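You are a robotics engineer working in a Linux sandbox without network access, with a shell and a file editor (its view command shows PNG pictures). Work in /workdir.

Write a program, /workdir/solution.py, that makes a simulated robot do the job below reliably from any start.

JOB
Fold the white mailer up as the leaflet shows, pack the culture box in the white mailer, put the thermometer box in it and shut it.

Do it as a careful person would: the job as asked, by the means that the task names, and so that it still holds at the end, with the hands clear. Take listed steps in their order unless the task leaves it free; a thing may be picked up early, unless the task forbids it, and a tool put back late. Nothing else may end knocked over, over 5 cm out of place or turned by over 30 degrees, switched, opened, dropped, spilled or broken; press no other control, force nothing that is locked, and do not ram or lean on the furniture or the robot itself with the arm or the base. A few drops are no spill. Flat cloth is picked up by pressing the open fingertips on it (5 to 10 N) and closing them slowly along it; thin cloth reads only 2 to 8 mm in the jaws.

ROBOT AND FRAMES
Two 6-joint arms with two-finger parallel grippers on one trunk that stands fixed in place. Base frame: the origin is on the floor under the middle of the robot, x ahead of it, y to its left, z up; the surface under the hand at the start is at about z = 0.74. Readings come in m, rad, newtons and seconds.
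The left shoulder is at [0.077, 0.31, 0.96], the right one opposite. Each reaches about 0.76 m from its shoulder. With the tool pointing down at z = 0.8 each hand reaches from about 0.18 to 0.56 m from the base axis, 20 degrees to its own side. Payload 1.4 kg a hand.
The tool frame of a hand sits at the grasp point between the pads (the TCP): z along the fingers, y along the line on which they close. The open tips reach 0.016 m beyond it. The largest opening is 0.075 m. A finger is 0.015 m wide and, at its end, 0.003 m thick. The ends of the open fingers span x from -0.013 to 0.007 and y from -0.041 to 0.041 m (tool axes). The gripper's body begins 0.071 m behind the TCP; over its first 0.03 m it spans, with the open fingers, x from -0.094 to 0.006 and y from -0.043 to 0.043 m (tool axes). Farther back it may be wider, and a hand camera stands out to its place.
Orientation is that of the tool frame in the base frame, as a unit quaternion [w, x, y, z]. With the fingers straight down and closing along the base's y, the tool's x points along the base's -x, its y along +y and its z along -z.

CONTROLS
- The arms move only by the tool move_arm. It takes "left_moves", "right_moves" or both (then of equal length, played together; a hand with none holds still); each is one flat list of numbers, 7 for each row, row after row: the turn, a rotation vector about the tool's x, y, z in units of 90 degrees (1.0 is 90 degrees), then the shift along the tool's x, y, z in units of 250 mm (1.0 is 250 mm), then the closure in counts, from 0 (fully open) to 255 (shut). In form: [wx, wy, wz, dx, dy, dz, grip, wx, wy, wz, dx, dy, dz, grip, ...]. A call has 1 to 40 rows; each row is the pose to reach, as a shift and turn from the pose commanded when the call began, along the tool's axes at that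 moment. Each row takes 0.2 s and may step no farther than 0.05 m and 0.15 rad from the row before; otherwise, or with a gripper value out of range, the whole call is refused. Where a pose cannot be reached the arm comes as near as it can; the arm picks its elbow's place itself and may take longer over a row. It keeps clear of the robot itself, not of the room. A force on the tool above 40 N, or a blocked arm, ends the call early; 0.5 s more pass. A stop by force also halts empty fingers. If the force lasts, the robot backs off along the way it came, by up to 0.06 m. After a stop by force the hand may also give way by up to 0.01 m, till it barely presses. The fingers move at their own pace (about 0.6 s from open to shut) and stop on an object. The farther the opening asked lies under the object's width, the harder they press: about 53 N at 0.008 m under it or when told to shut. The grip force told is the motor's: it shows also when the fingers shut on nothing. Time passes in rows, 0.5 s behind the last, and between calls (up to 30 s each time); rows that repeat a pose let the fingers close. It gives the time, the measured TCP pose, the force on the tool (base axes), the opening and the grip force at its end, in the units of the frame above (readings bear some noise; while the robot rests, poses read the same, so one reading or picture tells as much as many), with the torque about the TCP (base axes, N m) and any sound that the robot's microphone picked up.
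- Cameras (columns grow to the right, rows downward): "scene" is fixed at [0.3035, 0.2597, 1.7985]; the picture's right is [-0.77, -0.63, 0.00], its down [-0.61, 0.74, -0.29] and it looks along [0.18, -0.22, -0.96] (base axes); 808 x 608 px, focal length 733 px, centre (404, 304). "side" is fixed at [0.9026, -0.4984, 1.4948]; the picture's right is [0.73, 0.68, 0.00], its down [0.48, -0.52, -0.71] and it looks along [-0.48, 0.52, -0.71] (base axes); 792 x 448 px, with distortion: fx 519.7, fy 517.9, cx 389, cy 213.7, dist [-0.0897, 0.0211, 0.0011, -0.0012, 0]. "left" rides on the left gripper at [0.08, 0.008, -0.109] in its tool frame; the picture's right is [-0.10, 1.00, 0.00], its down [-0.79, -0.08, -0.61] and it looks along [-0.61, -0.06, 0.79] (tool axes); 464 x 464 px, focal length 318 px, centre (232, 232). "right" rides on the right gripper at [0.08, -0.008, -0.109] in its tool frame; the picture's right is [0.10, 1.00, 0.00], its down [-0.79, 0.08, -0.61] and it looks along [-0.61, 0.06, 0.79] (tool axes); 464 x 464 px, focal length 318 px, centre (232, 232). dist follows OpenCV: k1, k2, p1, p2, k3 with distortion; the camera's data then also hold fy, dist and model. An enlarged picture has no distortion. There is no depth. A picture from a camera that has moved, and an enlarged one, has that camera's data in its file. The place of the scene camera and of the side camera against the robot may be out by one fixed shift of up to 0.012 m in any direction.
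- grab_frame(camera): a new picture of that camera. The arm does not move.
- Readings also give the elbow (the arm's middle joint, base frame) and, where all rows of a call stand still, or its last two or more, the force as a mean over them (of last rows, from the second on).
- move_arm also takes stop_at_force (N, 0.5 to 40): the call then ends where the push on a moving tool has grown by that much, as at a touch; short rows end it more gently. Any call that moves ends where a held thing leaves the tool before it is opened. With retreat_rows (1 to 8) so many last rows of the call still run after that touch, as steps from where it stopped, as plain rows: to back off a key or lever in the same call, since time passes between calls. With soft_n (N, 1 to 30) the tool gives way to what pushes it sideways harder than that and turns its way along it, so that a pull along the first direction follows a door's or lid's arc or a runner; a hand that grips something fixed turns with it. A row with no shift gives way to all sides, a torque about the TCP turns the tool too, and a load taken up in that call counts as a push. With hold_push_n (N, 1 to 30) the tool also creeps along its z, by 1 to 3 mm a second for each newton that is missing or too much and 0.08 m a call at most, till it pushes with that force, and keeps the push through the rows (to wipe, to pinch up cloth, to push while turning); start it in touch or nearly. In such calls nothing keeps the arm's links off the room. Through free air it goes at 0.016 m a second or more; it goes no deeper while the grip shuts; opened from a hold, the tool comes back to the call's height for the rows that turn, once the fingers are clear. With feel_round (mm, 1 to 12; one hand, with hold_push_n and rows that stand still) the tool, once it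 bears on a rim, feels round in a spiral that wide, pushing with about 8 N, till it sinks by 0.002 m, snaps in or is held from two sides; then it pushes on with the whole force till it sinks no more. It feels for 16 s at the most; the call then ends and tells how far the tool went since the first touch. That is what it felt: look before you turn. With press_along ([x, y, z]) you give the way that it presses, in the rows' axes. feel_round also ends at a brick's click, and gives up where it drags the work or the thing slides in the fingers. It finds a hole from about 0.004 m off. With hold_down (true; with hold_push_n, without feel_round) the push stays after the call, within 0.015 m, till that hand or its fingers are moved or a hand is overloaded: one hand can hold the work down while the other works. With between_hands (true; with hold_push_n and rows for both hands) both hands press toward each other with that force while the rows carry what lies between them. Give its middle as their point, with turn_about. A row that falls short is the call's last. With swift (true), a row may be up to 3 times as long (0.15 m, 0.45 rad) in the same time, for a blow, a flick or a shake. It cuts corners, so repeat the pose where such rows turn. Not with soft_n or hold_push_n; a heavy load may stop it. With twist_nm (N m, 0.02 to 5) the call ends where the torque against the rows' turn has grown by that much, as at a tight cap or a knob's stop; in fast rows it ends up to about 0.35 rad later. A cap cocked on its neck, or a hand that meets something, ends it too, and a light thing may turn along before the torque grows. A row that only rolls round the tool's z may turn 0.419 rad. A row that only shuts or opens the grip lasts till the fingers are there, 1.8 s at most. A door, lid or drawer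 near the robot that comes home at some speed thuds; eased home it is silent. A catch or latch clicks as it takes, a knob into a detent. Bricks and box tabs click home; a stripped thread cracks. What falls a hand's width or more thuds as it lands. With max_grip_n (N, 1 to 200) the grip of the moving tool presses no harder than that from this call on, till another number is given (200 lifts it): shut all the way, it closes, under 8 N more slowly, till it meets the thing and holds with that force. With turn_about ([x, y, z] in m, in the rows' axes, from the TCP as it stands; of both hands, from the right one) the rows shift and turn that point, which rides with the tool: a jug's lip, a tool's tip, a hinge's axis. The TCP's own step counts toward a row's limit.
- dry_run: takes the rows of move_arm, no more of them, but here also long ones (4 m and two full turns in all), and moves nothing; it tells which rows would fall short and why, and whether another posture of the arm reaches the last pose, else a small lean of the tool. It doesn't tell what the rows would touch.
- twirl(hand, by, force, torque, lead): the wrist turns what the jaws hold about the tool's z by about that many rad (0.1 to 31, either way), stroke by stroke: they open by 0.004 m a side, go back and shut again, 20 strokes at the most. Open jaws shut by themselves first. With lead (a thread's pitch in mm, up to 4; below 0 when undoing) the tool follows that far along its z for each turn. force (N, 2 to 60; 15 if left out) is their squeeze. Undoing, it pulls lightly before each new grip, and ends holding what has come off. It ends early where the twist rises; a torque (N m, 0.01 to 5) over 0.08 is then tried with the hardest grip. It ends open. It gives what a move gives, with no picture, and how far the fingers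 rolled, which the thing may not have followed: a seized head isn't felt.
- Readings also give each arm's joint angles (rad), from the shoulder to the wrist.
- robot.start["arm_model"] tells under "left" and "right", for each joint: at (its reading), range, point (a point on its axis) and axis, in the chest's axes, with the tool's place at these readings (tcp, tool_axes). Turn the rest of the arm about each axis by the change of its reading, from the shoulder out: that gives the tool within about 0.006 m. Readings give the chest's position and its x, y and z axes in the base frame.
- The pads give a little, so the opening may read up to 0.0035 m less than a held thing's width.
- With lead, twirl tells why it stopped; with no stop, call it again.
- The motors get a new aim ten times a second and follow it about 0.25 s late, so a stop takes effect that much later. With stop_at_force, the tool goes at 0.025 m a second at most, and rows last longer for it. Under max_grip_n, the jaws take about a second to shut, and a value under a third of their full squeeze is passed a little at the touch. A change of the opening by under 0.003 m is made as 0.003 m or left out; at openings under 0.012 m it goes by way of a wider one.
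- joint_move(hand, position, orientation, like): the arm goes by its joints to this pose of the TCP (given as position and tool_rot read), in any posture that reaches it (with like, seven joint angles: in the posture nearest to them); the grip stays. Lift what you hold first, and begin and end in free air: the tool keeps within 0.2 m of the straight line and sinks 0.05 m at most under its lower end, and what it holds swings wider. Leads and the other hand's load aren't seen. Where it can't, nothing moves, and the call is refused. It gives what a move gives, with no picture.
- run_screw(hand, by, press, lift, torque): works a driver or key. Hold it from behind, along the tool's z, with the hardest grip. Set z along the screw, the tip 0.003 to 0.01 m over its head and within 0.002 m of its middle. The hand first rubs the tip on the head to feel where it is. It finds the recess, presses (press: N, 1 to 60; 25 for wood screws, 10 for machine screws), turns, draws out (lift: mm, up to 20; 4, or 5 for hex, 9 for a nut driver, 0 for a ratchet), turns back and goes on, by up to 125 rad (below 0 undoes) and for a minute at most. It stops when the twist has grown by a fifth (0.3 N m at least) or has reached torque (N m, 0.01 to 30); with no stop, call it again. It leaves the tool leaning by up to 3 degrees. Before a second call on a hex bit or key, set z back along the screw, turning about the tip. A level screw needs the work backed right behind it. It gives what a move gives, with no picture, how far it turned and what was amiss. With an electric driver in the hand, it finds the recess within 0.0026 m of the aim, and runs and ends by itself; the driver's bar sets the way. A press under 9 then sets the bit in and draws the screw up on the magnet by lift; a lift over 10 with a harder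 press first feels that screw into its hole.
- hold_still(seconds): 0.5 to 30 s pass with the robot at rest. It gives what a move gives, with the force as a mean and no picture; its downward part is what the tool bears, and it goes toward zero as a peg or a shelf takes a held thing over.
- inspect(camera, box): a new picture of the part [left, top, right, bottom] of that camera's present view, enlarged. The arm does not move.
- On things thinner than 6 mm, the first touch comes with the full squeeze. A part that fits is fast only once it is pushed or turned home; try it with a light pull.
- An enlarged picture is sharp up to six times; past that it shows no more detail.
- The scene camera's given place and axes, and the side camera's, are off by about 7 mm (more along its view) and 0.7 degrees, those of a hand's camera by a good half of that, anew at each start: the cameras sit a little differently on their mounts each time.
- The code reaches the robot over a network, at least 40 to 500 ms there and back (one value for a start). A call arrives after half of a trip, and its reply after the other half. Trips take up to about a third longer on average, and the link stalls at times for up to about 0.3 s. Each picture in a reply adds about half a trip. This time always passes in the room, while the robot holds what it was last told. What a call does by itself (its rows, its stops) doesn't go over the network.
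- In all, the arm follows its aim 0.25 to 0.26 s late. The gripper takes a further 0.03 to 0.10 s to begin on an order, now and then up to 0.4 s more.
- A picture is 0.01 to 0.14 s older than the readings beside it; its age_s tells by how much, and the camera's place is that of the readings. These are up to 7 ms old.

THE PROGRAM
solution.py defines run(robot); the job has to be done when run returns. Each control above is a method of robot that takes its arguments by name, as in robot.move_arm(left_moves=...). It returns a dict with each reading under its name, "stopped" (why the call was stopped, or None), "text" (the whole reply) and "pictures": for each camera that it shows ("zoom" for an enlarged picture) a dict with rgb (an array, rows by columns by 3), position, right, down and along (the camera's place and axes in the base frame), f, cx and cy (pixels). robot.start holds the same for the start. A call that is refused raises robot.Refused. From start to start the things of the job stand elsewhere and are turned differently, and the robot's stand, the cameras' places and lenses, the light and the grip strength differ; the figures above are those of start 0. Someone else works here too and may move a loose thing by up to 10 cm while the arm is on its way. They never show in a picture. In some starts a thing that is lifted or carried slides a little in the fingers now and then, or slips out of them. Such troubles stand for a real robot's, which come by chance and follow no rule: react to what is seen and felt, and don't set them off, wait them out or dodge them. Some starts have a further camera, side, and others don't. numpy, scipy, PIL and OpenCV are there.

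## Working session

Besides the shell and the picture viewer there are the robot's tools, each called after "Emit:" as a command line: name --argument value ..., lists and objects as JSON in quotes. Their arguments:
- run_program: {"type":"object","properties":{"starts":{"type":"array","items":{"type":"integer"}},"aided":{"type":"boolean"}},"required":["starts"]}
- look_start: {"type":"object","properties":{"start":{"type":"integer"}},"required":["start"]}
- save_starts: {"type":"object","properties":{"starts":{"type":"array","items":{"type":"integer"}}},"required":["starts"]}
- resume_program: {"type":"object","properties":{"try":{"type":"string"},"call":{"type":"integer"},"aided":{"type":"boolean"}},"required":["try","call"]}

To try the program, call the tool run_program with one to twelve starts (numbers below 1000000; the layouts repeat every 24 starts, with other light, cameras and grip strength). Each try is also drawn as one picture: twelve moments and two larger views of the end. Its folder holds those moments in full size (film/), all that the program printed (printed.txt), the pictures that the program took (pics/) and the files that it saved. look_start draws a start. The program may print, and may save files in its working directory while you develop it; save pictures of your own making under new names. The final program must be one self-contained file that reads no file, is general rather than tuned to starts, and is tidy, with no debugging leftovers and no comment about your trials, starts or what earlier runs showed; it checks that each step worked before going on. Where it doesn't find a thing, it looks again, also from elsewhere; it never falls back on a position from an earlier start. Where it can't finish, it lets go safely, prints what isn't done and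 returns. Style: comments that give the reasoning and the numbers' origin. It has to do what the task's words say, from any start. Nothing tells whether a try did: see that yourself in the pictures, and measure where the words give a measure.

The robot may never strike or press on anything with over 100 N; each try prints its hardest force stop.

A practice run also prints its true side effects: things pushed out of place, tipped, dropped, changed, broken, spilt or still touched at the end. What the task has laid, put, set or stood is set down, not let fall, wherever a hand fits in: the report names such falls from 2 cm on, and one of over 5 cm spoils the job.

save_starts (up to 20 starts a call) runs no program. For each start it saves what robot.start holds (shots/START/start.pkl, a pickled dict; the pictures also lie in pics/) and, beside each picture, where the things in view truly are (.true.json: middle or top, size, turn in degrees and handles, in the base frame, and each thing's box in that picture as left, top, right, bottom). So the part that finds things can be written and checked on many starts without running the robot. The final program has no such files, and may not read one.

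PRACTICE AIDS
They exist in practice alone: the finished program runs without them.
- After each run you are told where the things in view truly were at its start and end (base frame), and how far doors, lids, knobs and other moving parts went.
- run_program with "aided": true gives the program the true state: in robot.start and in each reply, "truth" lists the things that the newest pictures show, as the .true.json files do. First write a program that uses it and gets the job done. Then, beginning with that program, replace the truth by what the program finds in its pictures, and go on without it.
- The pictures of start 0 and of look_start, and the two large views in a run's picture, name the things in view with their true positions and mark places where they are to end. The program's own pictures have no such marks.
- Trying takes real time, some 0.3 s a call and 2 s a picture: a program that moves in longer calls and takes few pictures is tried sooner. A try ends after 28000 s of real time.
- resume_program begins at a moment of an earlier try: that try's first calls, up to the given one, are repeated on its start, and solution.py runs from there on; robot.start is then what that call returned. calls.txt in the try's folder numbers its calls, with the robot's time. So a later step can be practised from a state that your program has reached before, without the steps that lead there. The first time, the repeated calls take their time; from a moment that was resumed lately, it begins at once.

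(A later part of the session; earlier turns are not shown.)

View /tmp/m.png

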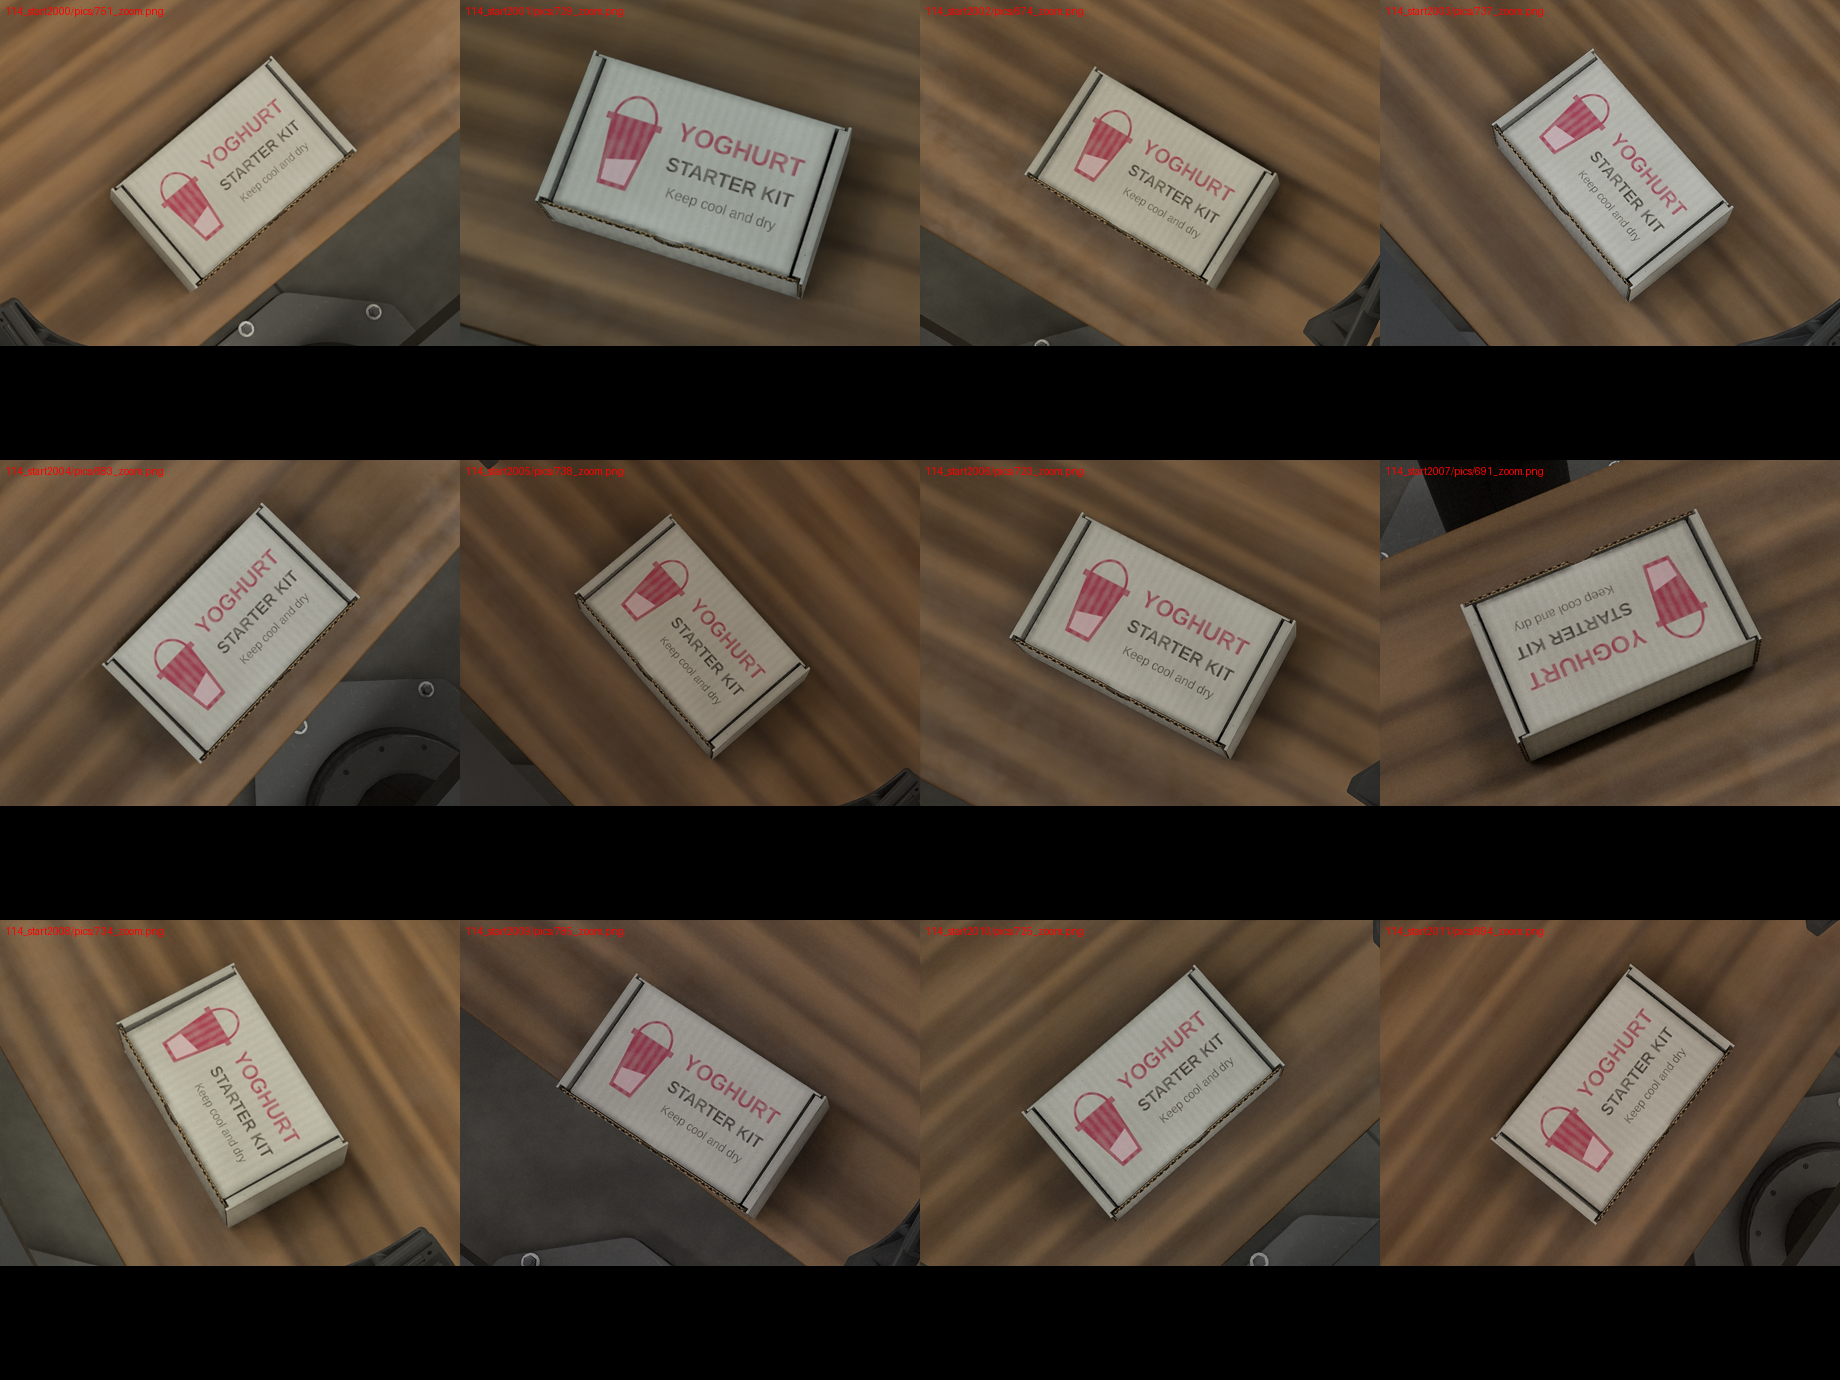

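View /tmp/m2.png

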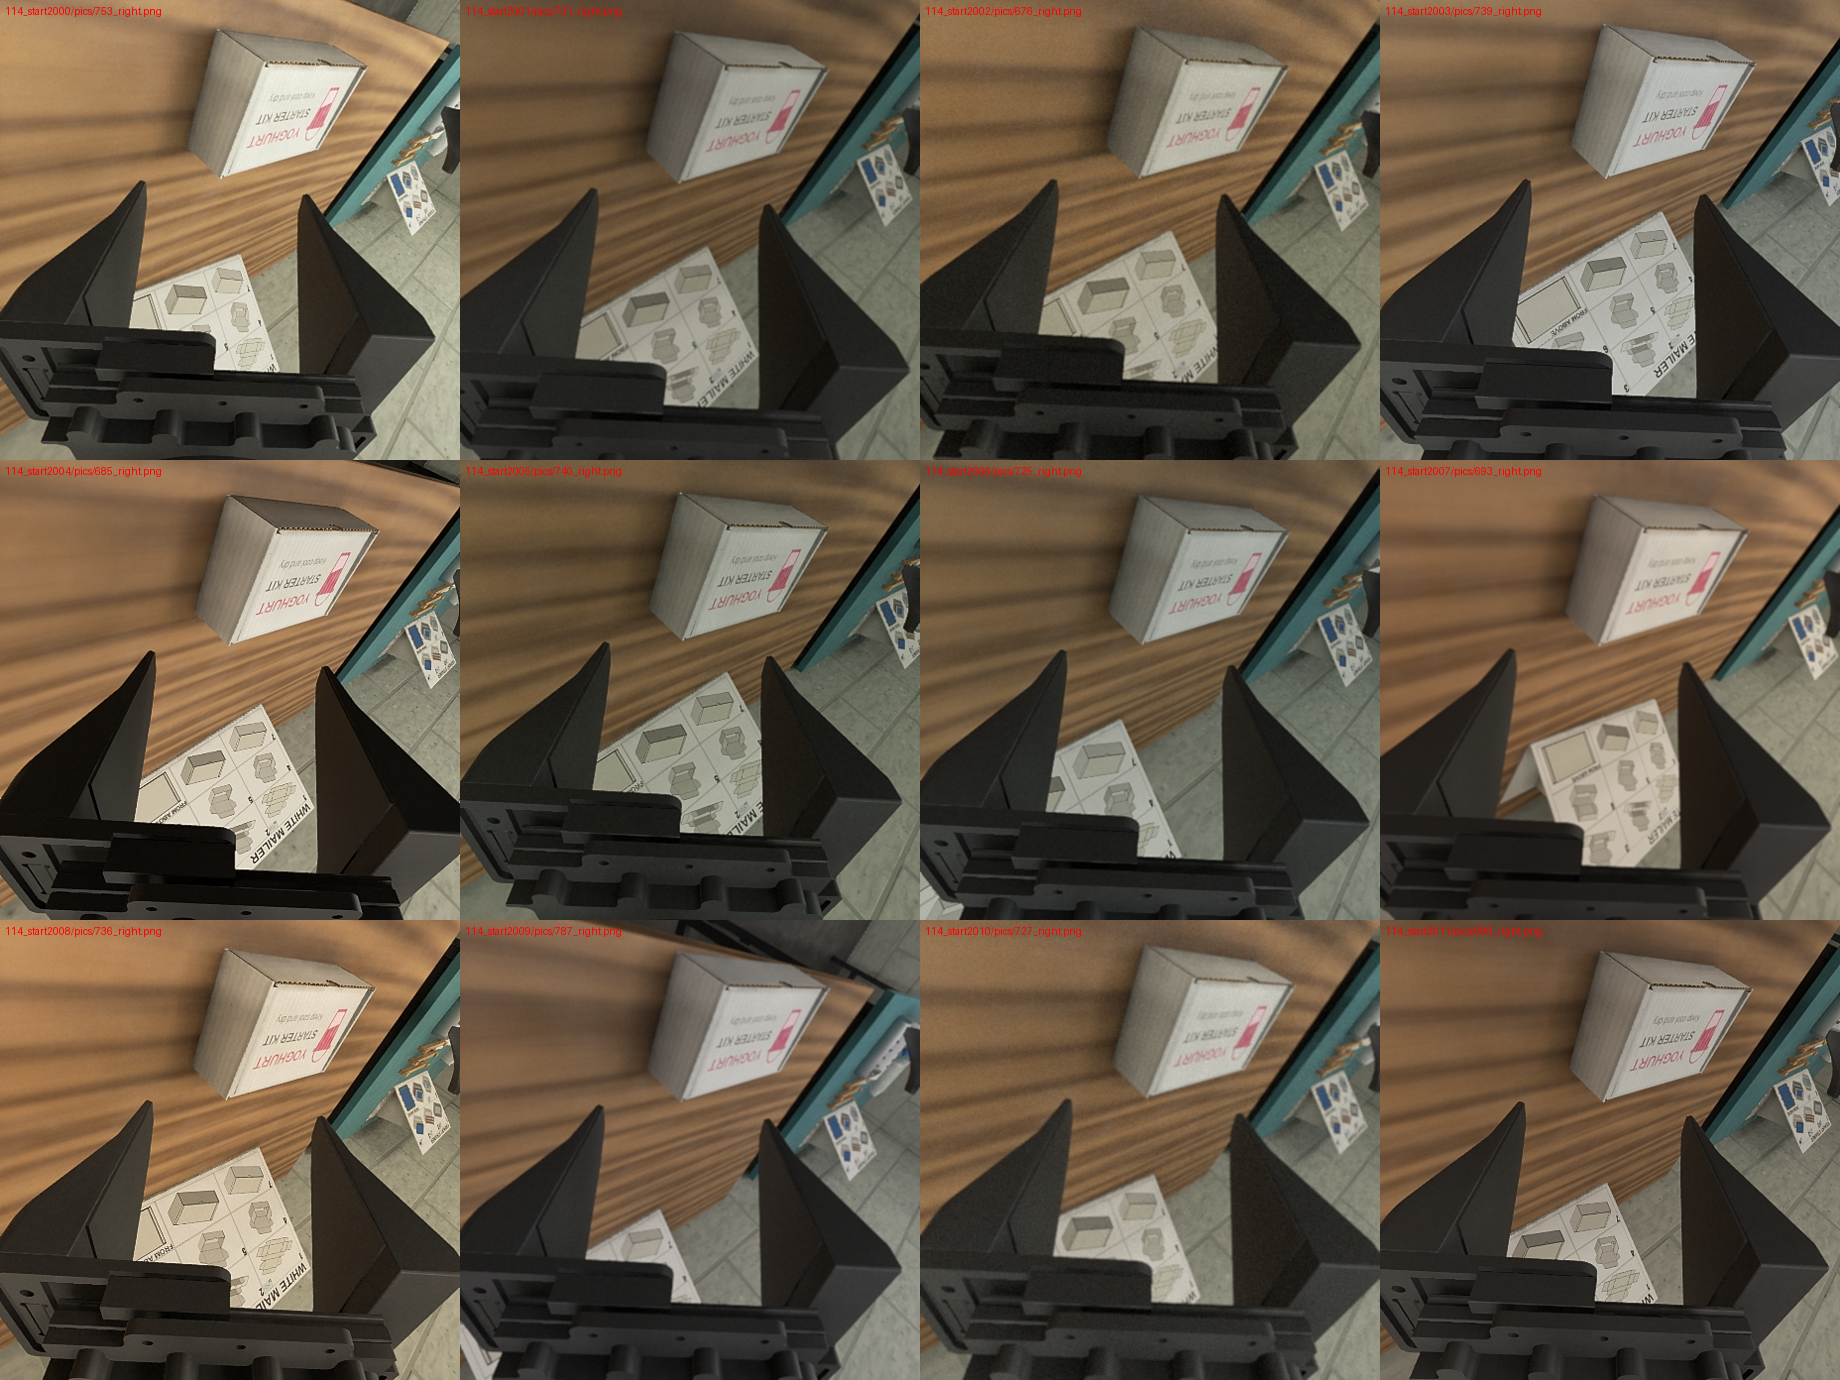

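Emit:
run_program --starts '[2012,2013,2014,2015,2016,2017,2018,2019,2020,2021,2022,2023]'

```text
start 2012: the program ran to its end; ended at 1239 s after 673 calls; force stops 0; side effects: none; picture: runs/115_start2012/film.png
truly, at the start (base frame, m): white mailer middle [0.481, 0.062, 0.741], turned 1.0 degrees; culture box middle [0.312, 0.394, 0.749], turned 41.0 degrees; white mailer inside top [0.481, 0.066, 0.743], turned 1.0 degrees; thermometer box middle [0.354, -0.412, 0.749], turned 160.0 degrees; white mailer left back ear middle [0.352, 0.151, 0.741], turned to 0.0 degrees (shut 90.0, open 0.0); white mailer left lid wing middle [0.362, 0.245, 0.741], turned to 0.0 degrees (shut 90.0, open 0.0); white mailer left wall top middle [0.311, 0.059, 0.741], turned to 0.0 degrees (shut 90.0, open 0.0); white mailer left inner wall middle [0.277, 0.058, 0.741], turned to 0.0 degrees (shut 90.0, open 0.0); white mailer left outer wall middle [0.346, 0.059, 0.741], turned to 0.0 degrees (shut 90.0, open 0.0); white mailer back wall middle [0.479, 0.155, 0.741], turned to -0.0 degrees (shut 90.0, open 0.0); white mailer lid middle [0.478, 0.246, 0.741], turned to -0.0 degrees (shut 90.0, open 0.0); white mailer left front ear middle [0.355, -0.032, 0.741], turned to -0.0 degrees (shut 90.0, open 0.0); white mailer tuck flap middle [0.476, 0.334, 0.741], turned to -0.0 degrees (shut 90.0, open 0.0); white mailer front wall middle [0.483, -0.031, 0.741], turned to 0.0 degrees (shut 90.0, open 0.0); white mailer right lid wing middle [0.593, 0.249, 0.741], turned to 0.0 degrees (shut 90.0, open 0.0); white mailer right back ear middle [0.607, 0.156, 0.741], turned to 0.0 degrees (shut 90.0, open 0.0)
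truly, at the end (base frame, m): white mailer middle [0.398, -0.005, 0.741], turned -92.0 degrees; culture box middle [0.426, 0.026, 0.752], turned -92.0 degrees; white mailer inside top [0.402, -0.005, 0.743], turned -92.0 degrees; thermometer box middle [0.381, -0.016, 0.752], turned -91.0 degrees
truly, parts that move: white mailer left back ear turns from 90 (shut) to 0 (open) degrees: 0 at the start, -45.8 to 164.9 on the way, 89.6 at the end; white mailer left lid wing turns from 90 (shut) to 0 (open) degrees: 0 at the start, 0 to 172 on the way, 92.8 at the end; white mailer left wall top turns from 90 (shut) to 0 (open) degrees: 0 at the start, -0.3 to 99.1 on the way, 80.6 at the end; white mailer left inner wall turns from 90 (shut) to 0 (open) degrees: 0 at the start, 0 to 110.4 on the way, 98.6 at the end; white mailer left outer wall turns from 90 (shut) to 0 (open) degrees: 0 at the start, -0.1 to 90.5 on the way, 89.6 at the end; white mailer back wall turns from 90 (shut) to 0 (open) degrees: -0 at the start, -0 to 152.4 on the way, 90.7 at the end; white mailer lid turns from 90 (shut) to 0 (open) degrees: -0 at the start, -3 to 91.5 on the way, 91.5 at the end; white mailer left front ear turns from 90 (shut) to 0 (open) degrees: -0 at the start, -78.4 to 167.6 on the way, 89.5 at the end
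The mailer is folded, packed and shut.

start 2013: the program ran to its end; ended at 1228 s after 663 calls; force stops 0; side effects: none; picture: runs/115_start2013/film.png
truly, at the start (base frame, m): white mailer middle [0.403, 0.062, 0.741], turned -66.0 degrees; culture box middle [0.306, 0.362, 0.749], turned 92.0 degrees; white mailer inside top [0.407, 0.064, 0.743], turned -66.0 degrees; thermometer box middle [0.288, -0.207, 0.749], turned -53.0 degrees; white mailer front wall middle [0.318, 0.025, 0.741], turned to 0.0 degrees (shut 90.0, open 0.0); white mailer right front ear middle [0.371, -0.091, 0.741], turned to -0.0 degrees (shut 90.0, open 0.0); white mailer left inner wall middle [0.321, 0.249, 0.741], turned to 0.0 degrees (shut 90.0, open 0.0); white mailer left wall top middle [0.334, 0.218, 0.741], turned to 0.0 degrees (shut 90.0, open 0.0); white mailer left outer wall middle [0.348, 0.186, 0.741], turned to 0.0 degrees (shut 90.0, open 0.0); white mailer left front ear middle [0.268, 0.142, 0.741], turned to -0.0 degrees (shut 90.0, open 0.0); white mailer right outer wall middle [0.458, -0.061, 0.741], turned to 0.0 degrees (shut 90.0, open 0.0); white mailer left back ear middle [0.435, 0.216, 0.741], turned to 0.0 degrees (shut 90.0, open 0.0); white mailer right wall top middle [0.472, -0.093, 0.741], turned to 0.0 degrees (shut 90.0, open 0.0); white mailer right inner wall middle [0.486, -0.124, 0.741], turned to 0.0 degrees (shut 90.0, open 0.0); white mailer back wall middle [0.488, 0.1, 0.741], turned to -0.0 degrees (shut 90.0, open 0.0); white mailer right back ear middle [0.538, -0.017, 0.741], turned to 0.0 degrees (shut 90.0, open 0.0)
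truly, at the end (base frame, m): white mailer middle [0.376, 0.0, 0.741], turned -90.0 degrees; culture box middle [0.403, 0.033, 0.752], turned 90.0 degrees; white mailer inside top [0.38, 0.0, 0.743], turned -90.0 degrees; thermometer box middle [0.358, -0.011, 0.752], turned 90.0 degrees
truly, parts that move: white mailer front wall turns from 90 (shut) to 0 (open) degrees: 0 at the start, 0 to 160.9 on the way, 89.5 at the end; white mailer right front ear turns from 90 (shut) to 0 (open) degrees: -0 at the start, -77.2 to 166.2 on the way, 89.5 at the end; white mailer left inner wall turns from 90 (shut) to 0 (open) degrees: 0 at the start, 0 to 109.3 on the way, 98.4 at the end; white mailer left wall top turns from 90 (shut) to 0 (open) degrees: 0 at the start, -0.3 to 99.3 on the way, 80.8 at the end; white mailer left outer wall turns from 90 (shut) to 0 (open) degrees: 0 at the start, -0.1 to 90.5 on the way, 89.6 at the end; white mailer left front ear turns from 90 (shut) to 0 (open) degrees: -0 at the start, -77.2 to 165.3 on the way, 89.5 at the end; white mailer right outer wall turns from 90 (shut) to 0 (open) degrees: 0 at the start, -0.1 to 90.4 on the way, 89.6 at the end; white mailer left back ear turns from 90 (shut) to 0 (open) degrees: 0 at the start, -30.8 to 167.5 on the way, 89.6 at the end
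The mailer is folded, packed and shut.

start 2014: the program ran to its end; ended at 1203 s after 642 calls; force stops 0; side effects: none; picture: runs/115_start2014/film.png
truly, at the start (base frame, m): white mailer middle [0.394, -0.002, 0.741], turned -117.0 degrees; culture box middle [0.399, 0.35, 0.749], turned 159.0 degrees; white mailer inside top [0.398, -0.004, 0.743], turned -117.0 degrees; thermometer box middle [0.444, -0.372, 0.749], turned -31.0 degrees; white mailer front wall middle [0.311, 0.04, 0.741], turned to 0.0 degrees (shut 90.0, open 0.0); white mailer left front ear middle [0.369, 0.153, 0.741], turned to -0.0 degrees (shut 90.0, open 0.0); white mailer left outer wall middle [0.455, 0.119, 0.741], turned to 0.0 degrees (shut 90.0, open 0.0); white mailer left wall top middle [0.47, 0.15, 0.741], turned to 0.0 degrees (shut 90.0, open 0.0); white mailer right front ear middle [0.255, -0.075, 0.741], turned to -0.0 degrees (shut 90.0, open 0.0); white mailer left inner wall middle [0.486, 0.181, 0.741], turned to 0.0 degrees (shut 90.0, open 0.0); white mailer right outer wall middle [0.334, -0.122, 0.741], turned to 0.0 degrees (shut 90.0, open 0.0); white mailer back wall middle [0.478, -0.043, 0.741], turned to -0.0 degrees (shut 90.0, open 0.0); white mailer left back ear middle [0.533, 0.071, 0.741], turned to 0.0 degrees (shut 90.0, open 0.0); white mailer right wall top middle [0.318, -0.154, 0.741], turned to 0.0 degrees (shut 90.0, open 0.0); white mailer right back ear middle [0.419, -0.157, 0.741], turned to 0.0 degrees (shut 90.0, open 0.0); white mailer right inner wall middle [0.303, -0.184, 0.741], turned to 0.0 degrees (shut 90.0, open 0.0)
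truly, at the end (base frame, m): white mailer middle [0.389, -0.022, 0.741], turned -94.0 degrees; culture box middle [0.416, 0.01, 0.752], turned 87.0 degrees; white mailer inside top [0.393, -0.022, 0.743], turned -94.0 degrees; thermometer box middle [0.371, -0.03, 0.752], turned 87.0 degrees
truly, parts that move: white mailer front wall turns from 90 (shut) to 0 (open) degrees: 0 at the start, 0 to 161.2 on the way, 89.7 at the end; white mailer left front ear turns from 90 (shut) to 0 (open) degrees: -0 at the start, -78 to 162.7 on the way, 89.6 at the end; white mailer left outer wall turns from 90 (shut) to 0 (open) degrees: 0 at the start, -0.1 to 90.5 on the way, 89.6 at the end; white mailer left wall top turns from 90 (shut) to 0 (open) degrees: 0 at the start, -0.3 to 99.3 on the way, 80.5 at the end; white mailer right front ear turns from 90 (shut) to 0 (open) degrees: -0 at the start, -78 to 167.8 on the way, 89.6 at the end; white mailer left inner wall turns from 90 (shut) to 0 (open) degrees: 0 at the start, 0 to 110.1 on the way, 98.8 at the end; white mailer right outer wall turns from 90 (shut) to 0 (open) degrees: 0 at the start, 0 to 90.4 on the way, 89.6 at the end; white mailer back wall turns from 90 (shut) to 0 (open) degrees: -0 at the start, -0 to 152.3 on the way, 90.7 at the end
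The mailer is folded, packed and shut.

start 2015: the program ran to its end; ended at 1314 s after 646 calls; force stops 0; side effects: none; picture: runs/115_start2015/film.png
truly, at the start (base frame, m): white mailer middle [0.371, -0.031, 0.741], turned -113.0 degrees; culture box middle [0.494, 0.303, 0.749], turned -91.0 degrees; white mailer inside top [0.375, -0.032, 0.743], turned -113.0 degrees; thermometer box middle [0.483, -0.301, 0.749], turned 144.0 degrees; white mailer right outer wall middle [0.319, -0.155, 0.741], turned to 0.0 degrees (shut 90.0, open 0.0); white mailer right wall top middle [0.306, -0.188, 0.741], turned to 0.0 degrees (shut 90.0, open 0.0); white mailer right front ear middle [0.237, -0.113, 0.741], turned to -0.0 degrees (shut 90.0, open 0.0); white mailer right inner wall middle [0.293, -0.219, 0.741], turned to 0.0 degrees (shut 90.0, open 0.0); white mailer right back ear middle [0.407, -0.184, 0.741], turned to 0.0 degrees (shut 90.0, open 0.0); white mailer front wall middle [0.285, 0.005, 0.741], turned to 0.0 degrees (shut 90.0, open 0.0); white mailer back wall middle [0.457, -0.067, 0.741], turned to -0.0 degrees (shut 90.0, open 0.0); white mailer right lid wing middle [0.498, -0.209, 0.741], turned to 0.0 degrees (shut 90.0, open 0.0); white mailer lid middle [0.541, -0.102, 0.741], turned to -0.0 degrees (shut 90.0, open 0.0); white mailer left outer wall middle [0.423, 0.094, 0.741], turned to 0.0 degrees (shut 90.0, open 0.0); white mailer left front ear middle [0.335, 0.122, 0.741], turned to -0.0 degrees (shut 90.0, open 0.0); white mailer left back ear middle [0.505, 0.052, 0.741], turned to 0.0 degrees (shut 90.0, open 0.0)
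truly, at the end (base frame, m): white mailer middle [0.393, -0.003, 0.741], turned -92.0 degrees; culture box middle [0.422, 0.029, 0.752], turned 87.0 degrees; white mailer inside top [0.397, -0.004, 0.743], turned -92.0 degrees; thermometer box middle [0.375, -0.014, 0.752], turned -92.0 degrees
truly, parts that move: white mailer right outer wall turns from 90 (shut) to 0 (open) degrees: 0 at the start, -0.1 to 90.4 on the way, 89.6 at the end; white mailer right wall top turns from 90 (shut) to 0 (open) degrees: 0 at the start, -0.1 to 99.3 on the way, 80.5 at the end; white mailer right front ear turns from 90 (shut) to 0 (open) degrees: -0 at the start, -78.3 to 167.4 on the way, 89.5 at the end; white mailer right inner wall turns from 90 (shut) to 0 (open) degrees: 0 at the start, 0 to 111.3 on the way, 98.7 at the end; white mailer right back ear turns from 90 (shut) to 0 (open) degrees: 0 at the start, -42.4 to 161.5 on the way, 89.6 at the end; white mailer front wall turns from 90 (shut) to 0 (open) degrees: 0 at the start, 0 to 161.3 on the way, 89.3 at the end; white mailer back wall turns from 90 (shut) to 0 (open) degrees: -0 at the start, -0 to 152.6 on the way, 91.1 at the end; white mailer right lid wing turns from 90 (shut) to 0 (open) degrees: 0 at the start, -12 to 172 on the way, 91.9 at the end
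The mailer is folded, packed and shut.

start 2016: the program ran to its end; ended at 1389 s after 726 calls; force stops 0; side effects: none; picture: runs/115_start2016/film.png
truly, at the start (base frame, m): white mailer middle [0.52, -0.041, 0.741], turned 46.0 degrees; culture box middle [0.578, 0.298, 0.749], turned -119.0 degrees; white mailer inside top [0.517, -0.038, 0.743], turned 46.0 degrees; thermometer box middle [0.333, -0.321, 0.749], turned -74.0 degrees; white mailer left inner wall middle [0.378, -0.188, 0.741], turned to 0.0 degrees (shut 90.0, open 0.0); white mailer left wall top middle [0.402, -0.163, 0.741], turned to 0.0 degrees (shut 90.0, open 0.0); white mailer left outer wall middle [0.426, -0.138, 0.741], turned to 0.0 degrees (shut 90.0, open 0.0); white mailer left back ear middle [0.365, -0.069, 0.741], turned to 0.0 degrees (shut 90.0, open 0.0); white mailer left front ear middle [0.498, -0.196, 0.741], turned to -0.0 degrees (shut 90.0, open 0.0); white mailer left lid wing middle [0.306, 0.004, 0.741], turned to 0.0 degrees (shut 90.0, open 0.0); white mailer back wall middle [0.453, 0.024, 0.741], turned to -0.0 degrees (shut 90.0, open 0.0); white mailer front wall middle [0.587, -0.105, 0.741], turned to 0.0 degrees (shut 90.0, open 0.0); white mailer lid middle [0.387, 0.087, 0.741], turned to -0.0 degrees (shut 90.0, open 0.0); white mailer tuck flap middle [0.324, 0.148, 0.741], turned to -0.0 degrees (shut 90.0, open 0.0); white mailer right lid wing middle [0.466, 0.171, 0.741], turned to 0.0 degrees (shut 90.0, open 0.0); white mailer right back ear middle [0.542, 0.115, 0.741], turned to 0.0 degrees (shut 90.0, open 0.0)
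truly, at the end (base frame, m): white mailer middle [0.378, -0.006, 0.741], turned -93.0 degrees; culture box middle [0.406, 0.024, 0.752], turned 86.0 degrees; white mailer inside top [0.382, -0.007, 0.743], turned -93.0 degrees; thermometer box middle [0.361, -0.017, 0.752], turned 87.0 degrees
truly, parts that move: white mailer left inner wall turns from 90 (shut) to 0 (open) degrees: 0 at the start, 0 to 108.3 on the way, 98.8 at the end; white mailer left wall top turns from 90 (shut) to 0 (open) degrees: 0 at the start, -0.3 to 99.7 on the way, 80.5 at the end; white mailer left outer wall turns from 90 (shut) to 0 (open) degrees: 0 at the start, -0.1 to 90.5 on the way, 89.6 at the end; white mailer left back ear turns from 90 (shut) to 0 (open) degrees: 0 at the start, -44.9 to 167.4 on the way, 89.6 at the end; white mailer left front ear turns from 90 (shut) to 0 (open) degrees: -0 at the start, -76.9 to 163.4 on the way, 89.5 at the end; white mailer left lid wing turns from 90 (shut) to 0 (open) degrees: 0 at the start, -0.2 to 172 on the way, 93.3 at the end; white mailer back wall turns from 90 (shut) to 0 (open) degrees: -0 at the start, -0 to 152.1 on the way, 90.9 at the end; white mailer front wall turns from 90 (shut) to 0 (open) degrees: 0 at the start, 0 to 160.9 on the way, 89.3 at the end
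The mailer is folded, packed and shut.

start 2017: the program ran to its end; ended at 1149 s after 659 calls; force stops 0; side effects: none; picture: runs/115_start2017/film.png
truly, at the start (base frame, m): white mailer middle [0.446, -0.029, 0.741], turned -31.0 degrees; culture box middle [0.356, 0.289, 0.749], turned 33.0 degrees; white mailer inside top [0.448, -0.026, 0.743], turned -31.0 degrees; thermometer box middle [0.341, -0.294, 0.749], turned 53.0 degrees; white mailer left inner wall middle [0.27, 0.075, 0.741], turned to 0.0 degrees (shut 90.0, open 0.0); white mailer left wall top middle [0.3, 0.058, 0.741], turned to 0.0 degrees (shut 90.0, open 0.0); white mailer left outer wall middle [0.33, 0.04, 0.741], turned to 0.0 degrees (shut 90.0, open 0.0); white mailer left back ear middle [0.383, 0.115, 0.741], turned to 0.0 degrees (shut 90.0, open 0.0); white mailer left front ear middle [0.29, -0.043, 0.741], turned to -0.0 degrees (shut 90.0, open 0.0); white mailer front wall middle [0.398, -0.109, 0.741], turned to 0.0 degrees (shut 90.0, open 0.0); white mailer left lid wing middle [0.441, 0.189, 0.741], turned to 0.0 degrees (shut 90.0, open 0.0); white mailer back wall middle [0.493, 0.051, 0.741], turned to -0.0 degrees (shut 90.0, open 0.0); white mailer lid middle [0.54, 0.129, 0.741], turned to -0.0 degrees (shut 90.0, open 0.0); white mailer right front ear middle [0.509, -0.173, 0.741], turned to -0.0 degrees (shut 90.0, open 0.0); white mailer right outer wall middle [0.562, -0.098, 0.741], turned to 0.0 degrees (shut 90.0, open 0.0); white mailer tuck flap middle [0.585, 0.205, 0.741], turned to -0.0 degrees (shut 90.0, open 0.0)
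truly, at the end (base frame, m): white mailer middle [0.398, 0.001, 0.741], turned -88.0 degrees; culture box middle [0.423, 0.035, 0.752], turned -89.0 degrees; white mailer inside top [0.402, 0.001, 0.743], turned -88.0 degrees; thermometer box middle [0.382, -0.009, 0.752], turned 92.0 degrees
truly, parts that move: white mailer left inner wall turns from 90 (shut) to 0 (open) degrees: 0 at the start, 0 to 111 on the way, 99 at the end; white mailer left wall top turns from 90 (shut) to 0 (open) degrees: 0 at the start, -0.6 to 98.4 on the way, 80.3 at the end; white mailer left outer wall turns from 90 (shut) to 0 (open) degrees: 0 at the start, -0.1 to 90.5 on the way, 89.6 at the end; white mailer left back ear turns from 90 (shut) to 0 (open) degrees: 0 at the start, -36.1 to 167.4 on the way, 89.6 at the end; white mailer left front ear turns from 90 (shut) to 0 (open) degrees: -0 at the start, -42.3 to 164.7 on the way, 89.5 at the end; white mailer front wall turns from 90 (shut) to 0 (open) degrees: 0 at the start, 0 to 151.2 on the way, 89.4 at the end; white mailer left lid wing turns from 90 (shut) to 0 (open) degrees: 0 at the start, -0.2 to 172 on the way, 91.9 at the end; white mailer back wall turns from 90 (shut) to 0 (open) degrees: -0 at the start, -0 to 152.2 on the way, 90.7 at the end
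The mailer is folded, packed and shut.

start 2018: the program ran to its end; ended at 1177 s after 633 calls; force stops 0; side effects: none; picture: runs/115_start2018/film.png
truly, at the start (base frame, m): white mailer middle [0.422, -0.025, 0.741], turned -83.0 degrees; culture box middle [0.644, 0.247, 0.749], turned 75.0 degrees; white mailer inside top [0.426, -0.025, 0.743], turned -83.0 degrees; thermometer box middle [0.605, -0.367, 0.749], turned 160.0 degrees; white mailer right inner wall middle [0.445, -0.228, 0.741], turned to 0.0 degrees (shut 90.0, open 0.0); white mailer left inner wall middle [0.398, 0.177, 0.741], turned to 0.0 degrees (shut 90.0, open 0.0); white mailer right front ear middle [0.345, -0.162, 0.741], turned to -0.0 degrees (shut 90.0, open 0.0); white mailer right wall top middle [0.441, -0.194, 0.741], turned to 0.0 degrees (shut 90.0, open 0.0); white mailer left wall top middle [0.402, 0.143, 0.741], turned to 0.0 degrees (shut 90.0, open 0.0); white mailer right outer wall middle [0.437, -0.159, 0.741], turned to 0.0 degrees (shut 90.0, open 0.0); white mailer left front ear middle [0.316, 0.091, 0.741], turned to -0.0 degrees (shut 90.0, open 0.0); white mailer left outer wall middle [0.406, 0.109, 0.741], turned to 0.0 degrees (shut 90.0, open 0.0)
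truly, at the end (base frame, m): white mailer middle [0.4, -0.015, 0.741], turned -92.0 degrees; culture box middle [0.427, 0.018, 0.752], turned -92.0 degrees; white mailer inside top [0.404, -0.015, 0.743], turned -92.0 degrees; thermometer box middle [0.383, -0.025, 0.752], turned -91.0 degrees
truly, parts that move: white mailer right inner wall turns from 90 (shut) to 0 (open) degrees: 0 at the start, -0.1 to 109.8 on the way, 98.3 at the end; white mailer left inner wall turns from 90 (shut) to 0 (open) degrees: 0 at the start, -0.1 to 107.3 on the way, 98.8 at the end; white mailer right front ear turns from 90 (shut) to 0 (open) degrees: -0 at the start, -78.4 to 165.3 on the way, 89.5 at the end; white mailer right wall top turns from 90 (shut) to 0 (open) degrees: 0 at the start, 0 to 99 on the way, 81 at the end; white mailer left wall top turns from 90 (shut) to 0 (open) degrees: 0 at the start, -0.3 to 99.7 on the way, 80.4 at the end; white mailer right outer wall turns from 90 (shut) to 0 (open) degrees: 0 at the start, -0.1 to 90.5 on the way, 89.6 at the end; white mailer left front ear turns from 90 (shut) to 0 (open) degrees: -0 at the start, -78.4 to 161.3 on the way, 89.5 at the end; white mailer left outer wall turns from 90 (shut) to 0 (open) degrees: 0 at the start, -0.1 to 90.5 on the way, 89.6 at the end
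The mailer is folded, packed and shut.

start 2019: the program ran to its end; ended at 1154 s after 639 calls; force stops 0; side effects: none; picture: runs/115_start2019/film.png
truly, at the start (base frame, m): white mailer middle [0.418, -0.1, 0.741], turned -102.0 degrees; culture box middle [0.399, 0.222, 0.749], turned 12.0 degrees; white mailer inside top [0.422, -0.101, 0.743], turned -102.0 degrees; thermometer box middle [0.34, -0.474, 0.749], turned -83.0 degrees; white mailer left front ear middle [0.356, 0.044, 0.741], turned to -0.0 degrees (shut 90.0, open 0.0); white mailer front wall middle [0.328, -0.08, 0.741], turned to 0.0 degrees (shut 90.0, open 0.0); white mailer left outer wall middle [0.447, 0.032, 0.741], turned to 0.0 degrees (shut 90.0, open 0.0); white mailer left wall top middle [0.454, 0.066, 0.741], turned to 0.0 degrees (shut 90.0, open 0.0); white mailer left inner wall middle [0.462, 0.099, 0.741], turned to 0.0 degrees (shut 90.0, open 0.0); white mailer right front ear middle [0.301, -0.205, 0.741], turned to -0.0 degrees (shut 90.0, open 0.0); white mailer left back ear middle [0.535, 0.005, 0.741], turned to 0.0 degrees (shut 90.0, open 0.0); white mailer back wall middle [0.509, -0.12, 0.741], turned to -0.0 degrees (shut 90.0, open 0.0); white mailer right outer wall middle [0.389, -0.232, 0.741], turned to 0.0 degrees (shut 90.0, open 0.0); white mailer right inner wall middle [0.375, -0.299, 0.741], turned to 0.0 degrees (shut 90.0, open 0.0); white mailer right wall top middle [0.382, -0.266, 0.741], turned to 0.0 degrees (shut 90.0, open 0.0); white mailer right back ear middle [0.481, -0.244, 0.741], turned to 0.0 degrees (shut 90.0, open 0.0)
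truly, at the end (base frame, m): white mailer middle [0.39, 0.002, 0.741], turned -89.0 degrees; culture box middle [0.417, 0.037, 0.752], turned -90.0 degrees; white mailer inside top [0.394, 0.002, 0.743], turned -89.0 degrees; thermometer box middle [0.374, -0.006, 0.752], turned 91.0 degrees
truly, parts that move: white mailer left front ear turns from 90 (shut) to 0 (open) degrees: -0 at the start, -78.8 to 167.5 on the way, 89.5 at the end; white mailer front wall turns from 90 (shut) to 0 (open) degrees: 0 at the start, 0 to 161.4 on the way, 89.3 at the end; white mailer left outer wall turns from 90 (shut) to 0 (open) degrees: 0 at the start, -0.1 to 90.5 on the way, 89.6 at the end; white mailer left wall top turns from 90 (shut) to 0 (open) degrees: 0 at the start, -0.3 to 99.1 on the way, 80.4 at the end; white mailer left inner wall turns from 90 (shut) to 0 (open) degrees: 0 at the start, 0 to 108.3 on the way, 98.9 at the end; white mailer right front ear turns from 90 (shut) to 0 (open) degrees: -0 at the start, -78.8 to 165.4 on the way, 89.5 at the end; white mailer left back ear turns from 90 (shut) to 0 (open) degrees: 0 at the start, -45.2 to 165.6 on the way, 89.6 at the end; white mailer back wall turns from 90 (shut) to 0 (open) degrees: -0 at the start, -0 to 152.2 on the way, 90.9 at the end
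The mailer is folded, packed and shut.

start 2020: the program ran to its end; ended at 1191 s after 657 calls; force stops 0; side effects: none; picture: runs/115_start2020/film.png
truly, at the start (base frame, m): white mailer middle [0.393, -0.146, 0.741], turned -117.0 degrees; culture box middle [0.284, 0.206, 0.749], turned 45.0 degrees; white mailer inside top [0.397, -0.148, 0.743], turned -117.0 degrees; thermometer box middle [0.409, -0.464, 0.749], turned 26.0 degrees; white mailer left front ear middle [0.371, 0.009, 0.741], turned to -0.0 degrees (shut 90.0, open 0.0); white mailer front wall middle [0.311, -0.103, 0.741], turned to 0.0 degrees (shut 90.0, open 0.0); white mailer left outer wall middle [0.456, -0.026, 0.741], turned to 0.0 degrees (shut 90.0, open 0.0); white mailer left wall top middle [0.472, 0.005, 0.741], turned to 0.0 degrees (shut 90.0, open 0.0); white mailer right front ear middle [0.253, -0.217, 0.741], turned to -0.0 degrees (shut 90.0, open 0.0); white mailer left inner wall middle [0.487, 0.035, 0.741], turned to 0.0 degrees (shut 90.0, open 0.0); white mailer right inner wall middle [0.299, -0.327, 0.741], turned to 0.0 degrees (shut 90.0, open 0.0); white mailer right outer wall middle [0.331, -0.266, 0.741], turned to 0.0 degrees (shut 90.0, open 0.0); white mailer left back ear middle [0.533, -0.075, 0.741], turned to 0.0 degrees (shut 90.0, open 0.0); white mailer back wall middle [0.476, -0.189, 0.741], turned to -0.0 degrees (shut 90.0, open 0.0); white mailer right wall top middle [0.315, -0.297, 0.741], turned to 0.0 degrees (shut 90.0, open 0.0); white mailer right back ear middle [0.416, -0.301, 0.741], turned to 0.0 degrees (shut 90.0, open 0.0)
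truly, at the end (base frame, m): white mailer middle [0.376, -0.007, 0.741], turned -90.0 degrees; culture box middle [0.404, 0.026, 0.752], turned -90.0 degrees; white mailer inside top [0.38, -0.007, 0.743], turned -90.0 degrees; thermometer box middle [0.36, -0.015, 0.752], turned 91.0 degrees
truly, parts that move: white mailer left front ear turns from 90 (shut) to 0 (open) degrees: -0 at the start, -78.7 to 165.2 on the way, 89.5 at the end; white mailer front wall turns from 90 (shut) to 0 (open) degrees: 0 at the start, 0 to 161.4 on the way, 89.3 at the end; white mailer left outer wall turns from 90 (shut) to 0 (open) degrees: 0 at the start, -0.1 to 90.5 on the way, 89.6 at the end; white mailer left wall top turns from 90 (shut) to 0 (open) degrees: 0 at the start, -0.3 to 98.9 on the way, 80.4 at the end; white mailer right front ear turns from 90 (shut) to 0 (open) degrees: -0 at the start, -78.7 to 162 on the way, 89.5 at the end; white mailer left inner wall turns from 90 (shut) to 0 (open) degrees: 0 at the start, -0.1 to 110 on the way, 98.9 at the end; white mailer right inner wall turns from 90 (shut) to 0 (open) degrees: 0 at the start, 0 to 109.8 on the way, 98.9 at the end; white mailer right outer wall turns from 90 (shut) to 0 (open) degrees: 0 at the start, -0.1 to 90.4 on the way, 89.6 at the end
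The mailer is folded, packed and shut.

start 2021: the program ran to its end; ended at 1226 s after 633 calls; force stops 0; side effects: none; picture: runs/115_start2021/film.png
truly, at the start (base frame, m): white mailer middle [0.424, 0.1, 0.741], turned -130.0 degrees; culture box middle [0.32, 0.356, 0.749], turned -179.0 degrees; white mailer inside top [0.427, 0.097, 0.743], turned -130.0 degrees; thermometer box middle [0.404, -0.441, 0.749], turned 17.0 degrees; white mailer front wall middle [0.353, 0.16, 0.741], turned to 0.0 degrees (shut 90.0, open 0.0); white mailer right front ear middle [0.271, 0.063, 0.741], turned to -0.0 degrees (shut 90.0, open 0.0); white mailer right outer wall middle [0.336, -0.003, 0.741], turned to 0.0 degrees (shut 90.0, open 0.0); white mailer right wall top middle [0.314, -0.029, 0.741], turned to 0.0 degrees (shut 90.0, open 0.0); white mailer left front ear middle [0.437, 0.257, 0.741], turned to -0.0 degrees (shut 90.0, open 0.0); white mailer right inner wall middle [0.291, -0.055, 0.741], turned to 0.0 degrees (shut 90.0, open 0.0); white mailer left outer wall middle [0.511, 0.203, 0.741], turned to 0.0 degrees (shut 90.0, open 0.0); white mailer back wall middle [0.495, 0.04, 0.741], turned to -0.0 degrees (shut 90.0, open 0.0); white mailer right back ear middle [0.411, -0.056, 0.741], turned to 0.0 degrees (shut 90.0, open 0.0); white mailer left wall top middle [0.534, 0.229, 0.741], turned to 0.0 degrees (shut 90.0, open 0.0); white mailer left back ear middle [0.576, 0.137, 0.741], turned to 0.0 degrees (shut 90.0, open 0.0); white mailer left inner wall middle [0.556, 0.255, 0.741], turned to 0.0 degrees (shut 90.0, open 0.0)
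truly, at the end (base frame, m): white mailer middle [0.395, 0.015, 0.741], turned -87.0 degrees; culture box middle [0.421, 0.051, 0.752], turned 93.0 degrees; thermometer box middle [0.378, 0.005, 0.752], turned 94.0 degrees
truly, parts that move: white mailer front wall turns from 90 (shut) to 0 (open) degrees: 0 at the start, 0 to 161.3 on the way, 89.4 at the end; white mailer right front ear turns from 90 (shut) to 0 (open) degrees: -0 at the start, -78.5 to 164.6 on the way, 89.6 at the end; white mailer right outer wall turns from 90 (shut) to 0 (open) degrees: 0 at the start, -0.1 to 90.7 on the way, 89.6 at the end; white mailer right wall top turns from 90 (shut) to 0 (open) degrees: 0 at the start, -0.1 to 99 on the way, 80.4 at the end; white mailer left front ear turns from 90 (shut) to 0 (open) degrees: -0 at the start, -78.5 to 167.4 on the way, 89.5 at the end; white mailer right inner wall turns from 90 (shut) to 0 (open) degrees: 0 at the start, 0 to 110.3 on the way, 98.8 at the end; white mailer left outer wall turns from 90 (shut) to 0 (open) degrees: 0 at the start, 0 to 90.5 on the way, 89.6 at the end; white mailer back wall turns from 90 (shut) to 0 (open) degrees: -0 at the start, -0 to 152.2 on the way, 90.7 at the end
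The mailer is folded, packed and shut.

start 2022: the program ran to its end; ended at 1479 s after 676 calls; force stops 0; side effects: none; picture: runs/115_start2022/film.png
truly, at the start (base frame, m): white mailer middle [0.45, 0.104, 0.741], turned -47.0 degrees; culture box middle [0.427, 0.431, 0.749], turned -54.0 degrees; white mailer inside top [0.453, 0.106, 0.743], turned -47.0 degrees; thermometer box middle [0.384, -0.251, 0.749], turned 118.0 degrees; white mailer left inner wall middle [0.311, 0.253, 0.741], turned to 0.0 degrees (shut 90.0, open 0.0); white mailer left wall top middle [0.334, 0.228, 0.741], turned to 0.0 degrees (shut 90.0, open 0.0); white mailer left outer wall middle [0.358, 0.202, 0.741], turned to 0.0 degrees (shut 90.0, open 0.0); white mailer left back ear middle [0.43, 0.259, 0.741], turned to 0.0 degrees (shut 90.0, open 0.0); white mailer front wall middle [0.382, 0.04, 0.741], turned to 0.0 degrees (shut 90.0, open 0.0); white mailer left front ear middle [0.296, 0.134, 0.741], turned to -0.0 degrees (shut 90.0, open 0.0); white mailer right front ear middle [0.47, -0.052, 0.741], turned to -0.0 degrees (shut 90.0, open 0.0); white mailer left lid wing middle [0.507, 0.315, 0.741], turned to 0.0 degrees (shut 90.0, open 0.0); white mailer back wall middle [0.518, 0.167, 0.741], turned to -0.0 degrees (shut 90.0, open 0.0); white mailer right outer wall middle [0.542, 0.005, 0.741], turned to 0.0 degrees (shut 90.0, open 0.0); white mailer right wall top middle [0.566, -0.02, 0.741], turned to 0.0 degrees (shut 90.0, open 0.0); white mailer lid middle [0.585, 0.23, 0.741], turned to -0.0 degrees (shut 90.0, open 0.0)
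truly, at the end (base frame, m): white mailer middle [0.391, -0.003, 0.741], turned -96.0 degrees; culture box middle [0.419, 0.028, 0.752], turned -96.0 degrees; white mailer inside top [0.395, -0.003, 0.743], turned -96.0 degrees; thermometer box middle [0.372, -0.012, 0.752], turned -94.0 degrees
truly, parts that move: white mailer left inner wall turns from 90 (shut) to 0 (open) degrees: 0 at the start, 0 to 108.6 on the way, 98.6 at the end; white mailer left wall top turns from 90 (shut) to 0 (open) degrees: 0 at the start, -0.3 to 98.4 on the way, 80.6 at the end; white mailer left outer wall turns from 90 (shut) to 0 (open) degrees: 0 at the start, -0.1 to 90.5 on the way, 89.6 at the end; white mailer left back ear turns from 90 (shut) to 0 (open) degrees: 0 at the start, -46.8 to 167.3 on the way, 89.6 at the end; white mailer front wall turns from 90 (shut) to 0 (open) degrees: 0 at the start, 0 to 161.3 on the way, 89.3 at the end; white mailer left front ear turns from 90 (shut) to 0 (open) degrees: -0 at the start, -78.6 to 166.5 on the way, 89.5 at the end; white mailer right front ear turns from 90 (shut) to 0 (open) degrees: -0 at the start, -78.6 to 164.6 on the way, 89.6 at the end; white mailer left lid wing turns from 90 (shut) to 0 (open) degrees: 0 at the start, 0 to 172 on the way, 93.6 at the end
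While raising the front wall: the front wall's crease has not broken
The mailer is folded, packed and shut.

start 2023: the program ran to its end; ended at 1431 s after 673 calls; force stops 0; side effects: none; picture: runs/115_start2023/film.png
truly, at the start (base frame, m): white mailer middle [0.457, 0.112, 0.741], turned 6.0 degrees; culture box middle [0.291, 0.469, 0.749], turned -3.0 degrees; white mailer inside top [0.457, 0.116, 0.743], turned 6.0 degrees; thermometer box middle [0.39, -0.296, 0.749], turned -170.0 degrees; white mailer left lid wing middle [0.322, 0.284, 0.741], turned to 0.0 degrees (shut 90.0, open 0.0); white mailer left back ear middle [0.32, 0.19, 0.741], turned to 0.0 degrees (shut 90.0, open 0.0); white mailer left front ear middle [0.34, 0.007, 0.741], turned to -0.0 degrees (shut 90.0, open 0.0); white mailer lid middle [0.437, 0.296, 0.741], turned to -0.0 degrees (shut 90.0, open 0.0); white mailer back wall middle [0.447, 0.205, 0.741], turned to -0.0 degrees (shut 90.0, open 0.0); white mailer left outer wall middle [0.323, 0.098, 0.741], turned to 0.0 degrees (shut 90.0, open 0.0); white mailer left wall top middle [0.288, 0.094, 0.741], turned to 0.0 degrees (shut 90.0, open 0.0); white mailer left inner wall middle [0.254, 0.09, 0.741], turned to 0.0 degrees (shut 90.0, open 0.0); white mailer tuck flap middle [0.427, 0.383, 0.741], turned to -0.0 degrees (shut 90.0, open 0.0); white mailer front wall middle [0.467, 0.02, 0.741], turned to 0.0 degrees (shut 90.0, open 0.0); white mailer right lid wing middle [0.552, 0.309, 0.741], turned to 0.0 degrees (shut 90.0, open 0.0); white mailer right back ear middle [0.574, 0.217, 0.741], turned to 0.0 degrees (shut 90.0, open 0.0)
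truly, at the end (base frame, m): white mailer middle [0.39, -0.005, 0.741], turned -93.0 degrees; culture box middle [0.418, 0.026, 0.752], turned -92.0 degrees; white mailer inside top [0.394, -0.005, 0.743], turned -93.0 degrees; thermometer box middle [0.372, -0.015, 0.752], turned -92.0 degrees
truly, parts that move: white mailer left lid wing turns from 90 (shut) to 0 (open) degrees: 0 at the start, 0 to 172 on the way, 93.7 at the end; white mailer left back ear turns from 90 (shut) to 0 (open) degrees: 0 at the start, -33.7 to 166.8 on the way, 89.6 at the end; white mailer left front ear turns from 90 (shut) to 0 (open) degrees: -0 at the start, -77.3 to 167.3 on the way, 89.5 at the end; white mailer lid turns from 90 (shut) to 0 (open) degrees: -0 at the start, -2.7 to 91.5 on the way, 91.5 at the end; white mailer back wall turns from 90 (shut) to 0 (open) degrees: -0 at the start, -0 to 152.3 on the way, 90.7 at the end; white mailer left outer wall turns from 90 (shut) to 0 (open) degrees: 0 at the start, 0 to 90.5 on the way, 89.6 at the end; white mailer left wall top turns from 90 (shut) to 0 (open) degrees: 0 at the start, -0.4 to 99.3 on the way, 80.4 at the end; white mailer left inner wall turns from 90 (shut) to 0 (open) degrees: 0 at the start, 0 to 110.4 on the way, 98.8 at the end
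The mailer is folded, packed and shut.
```

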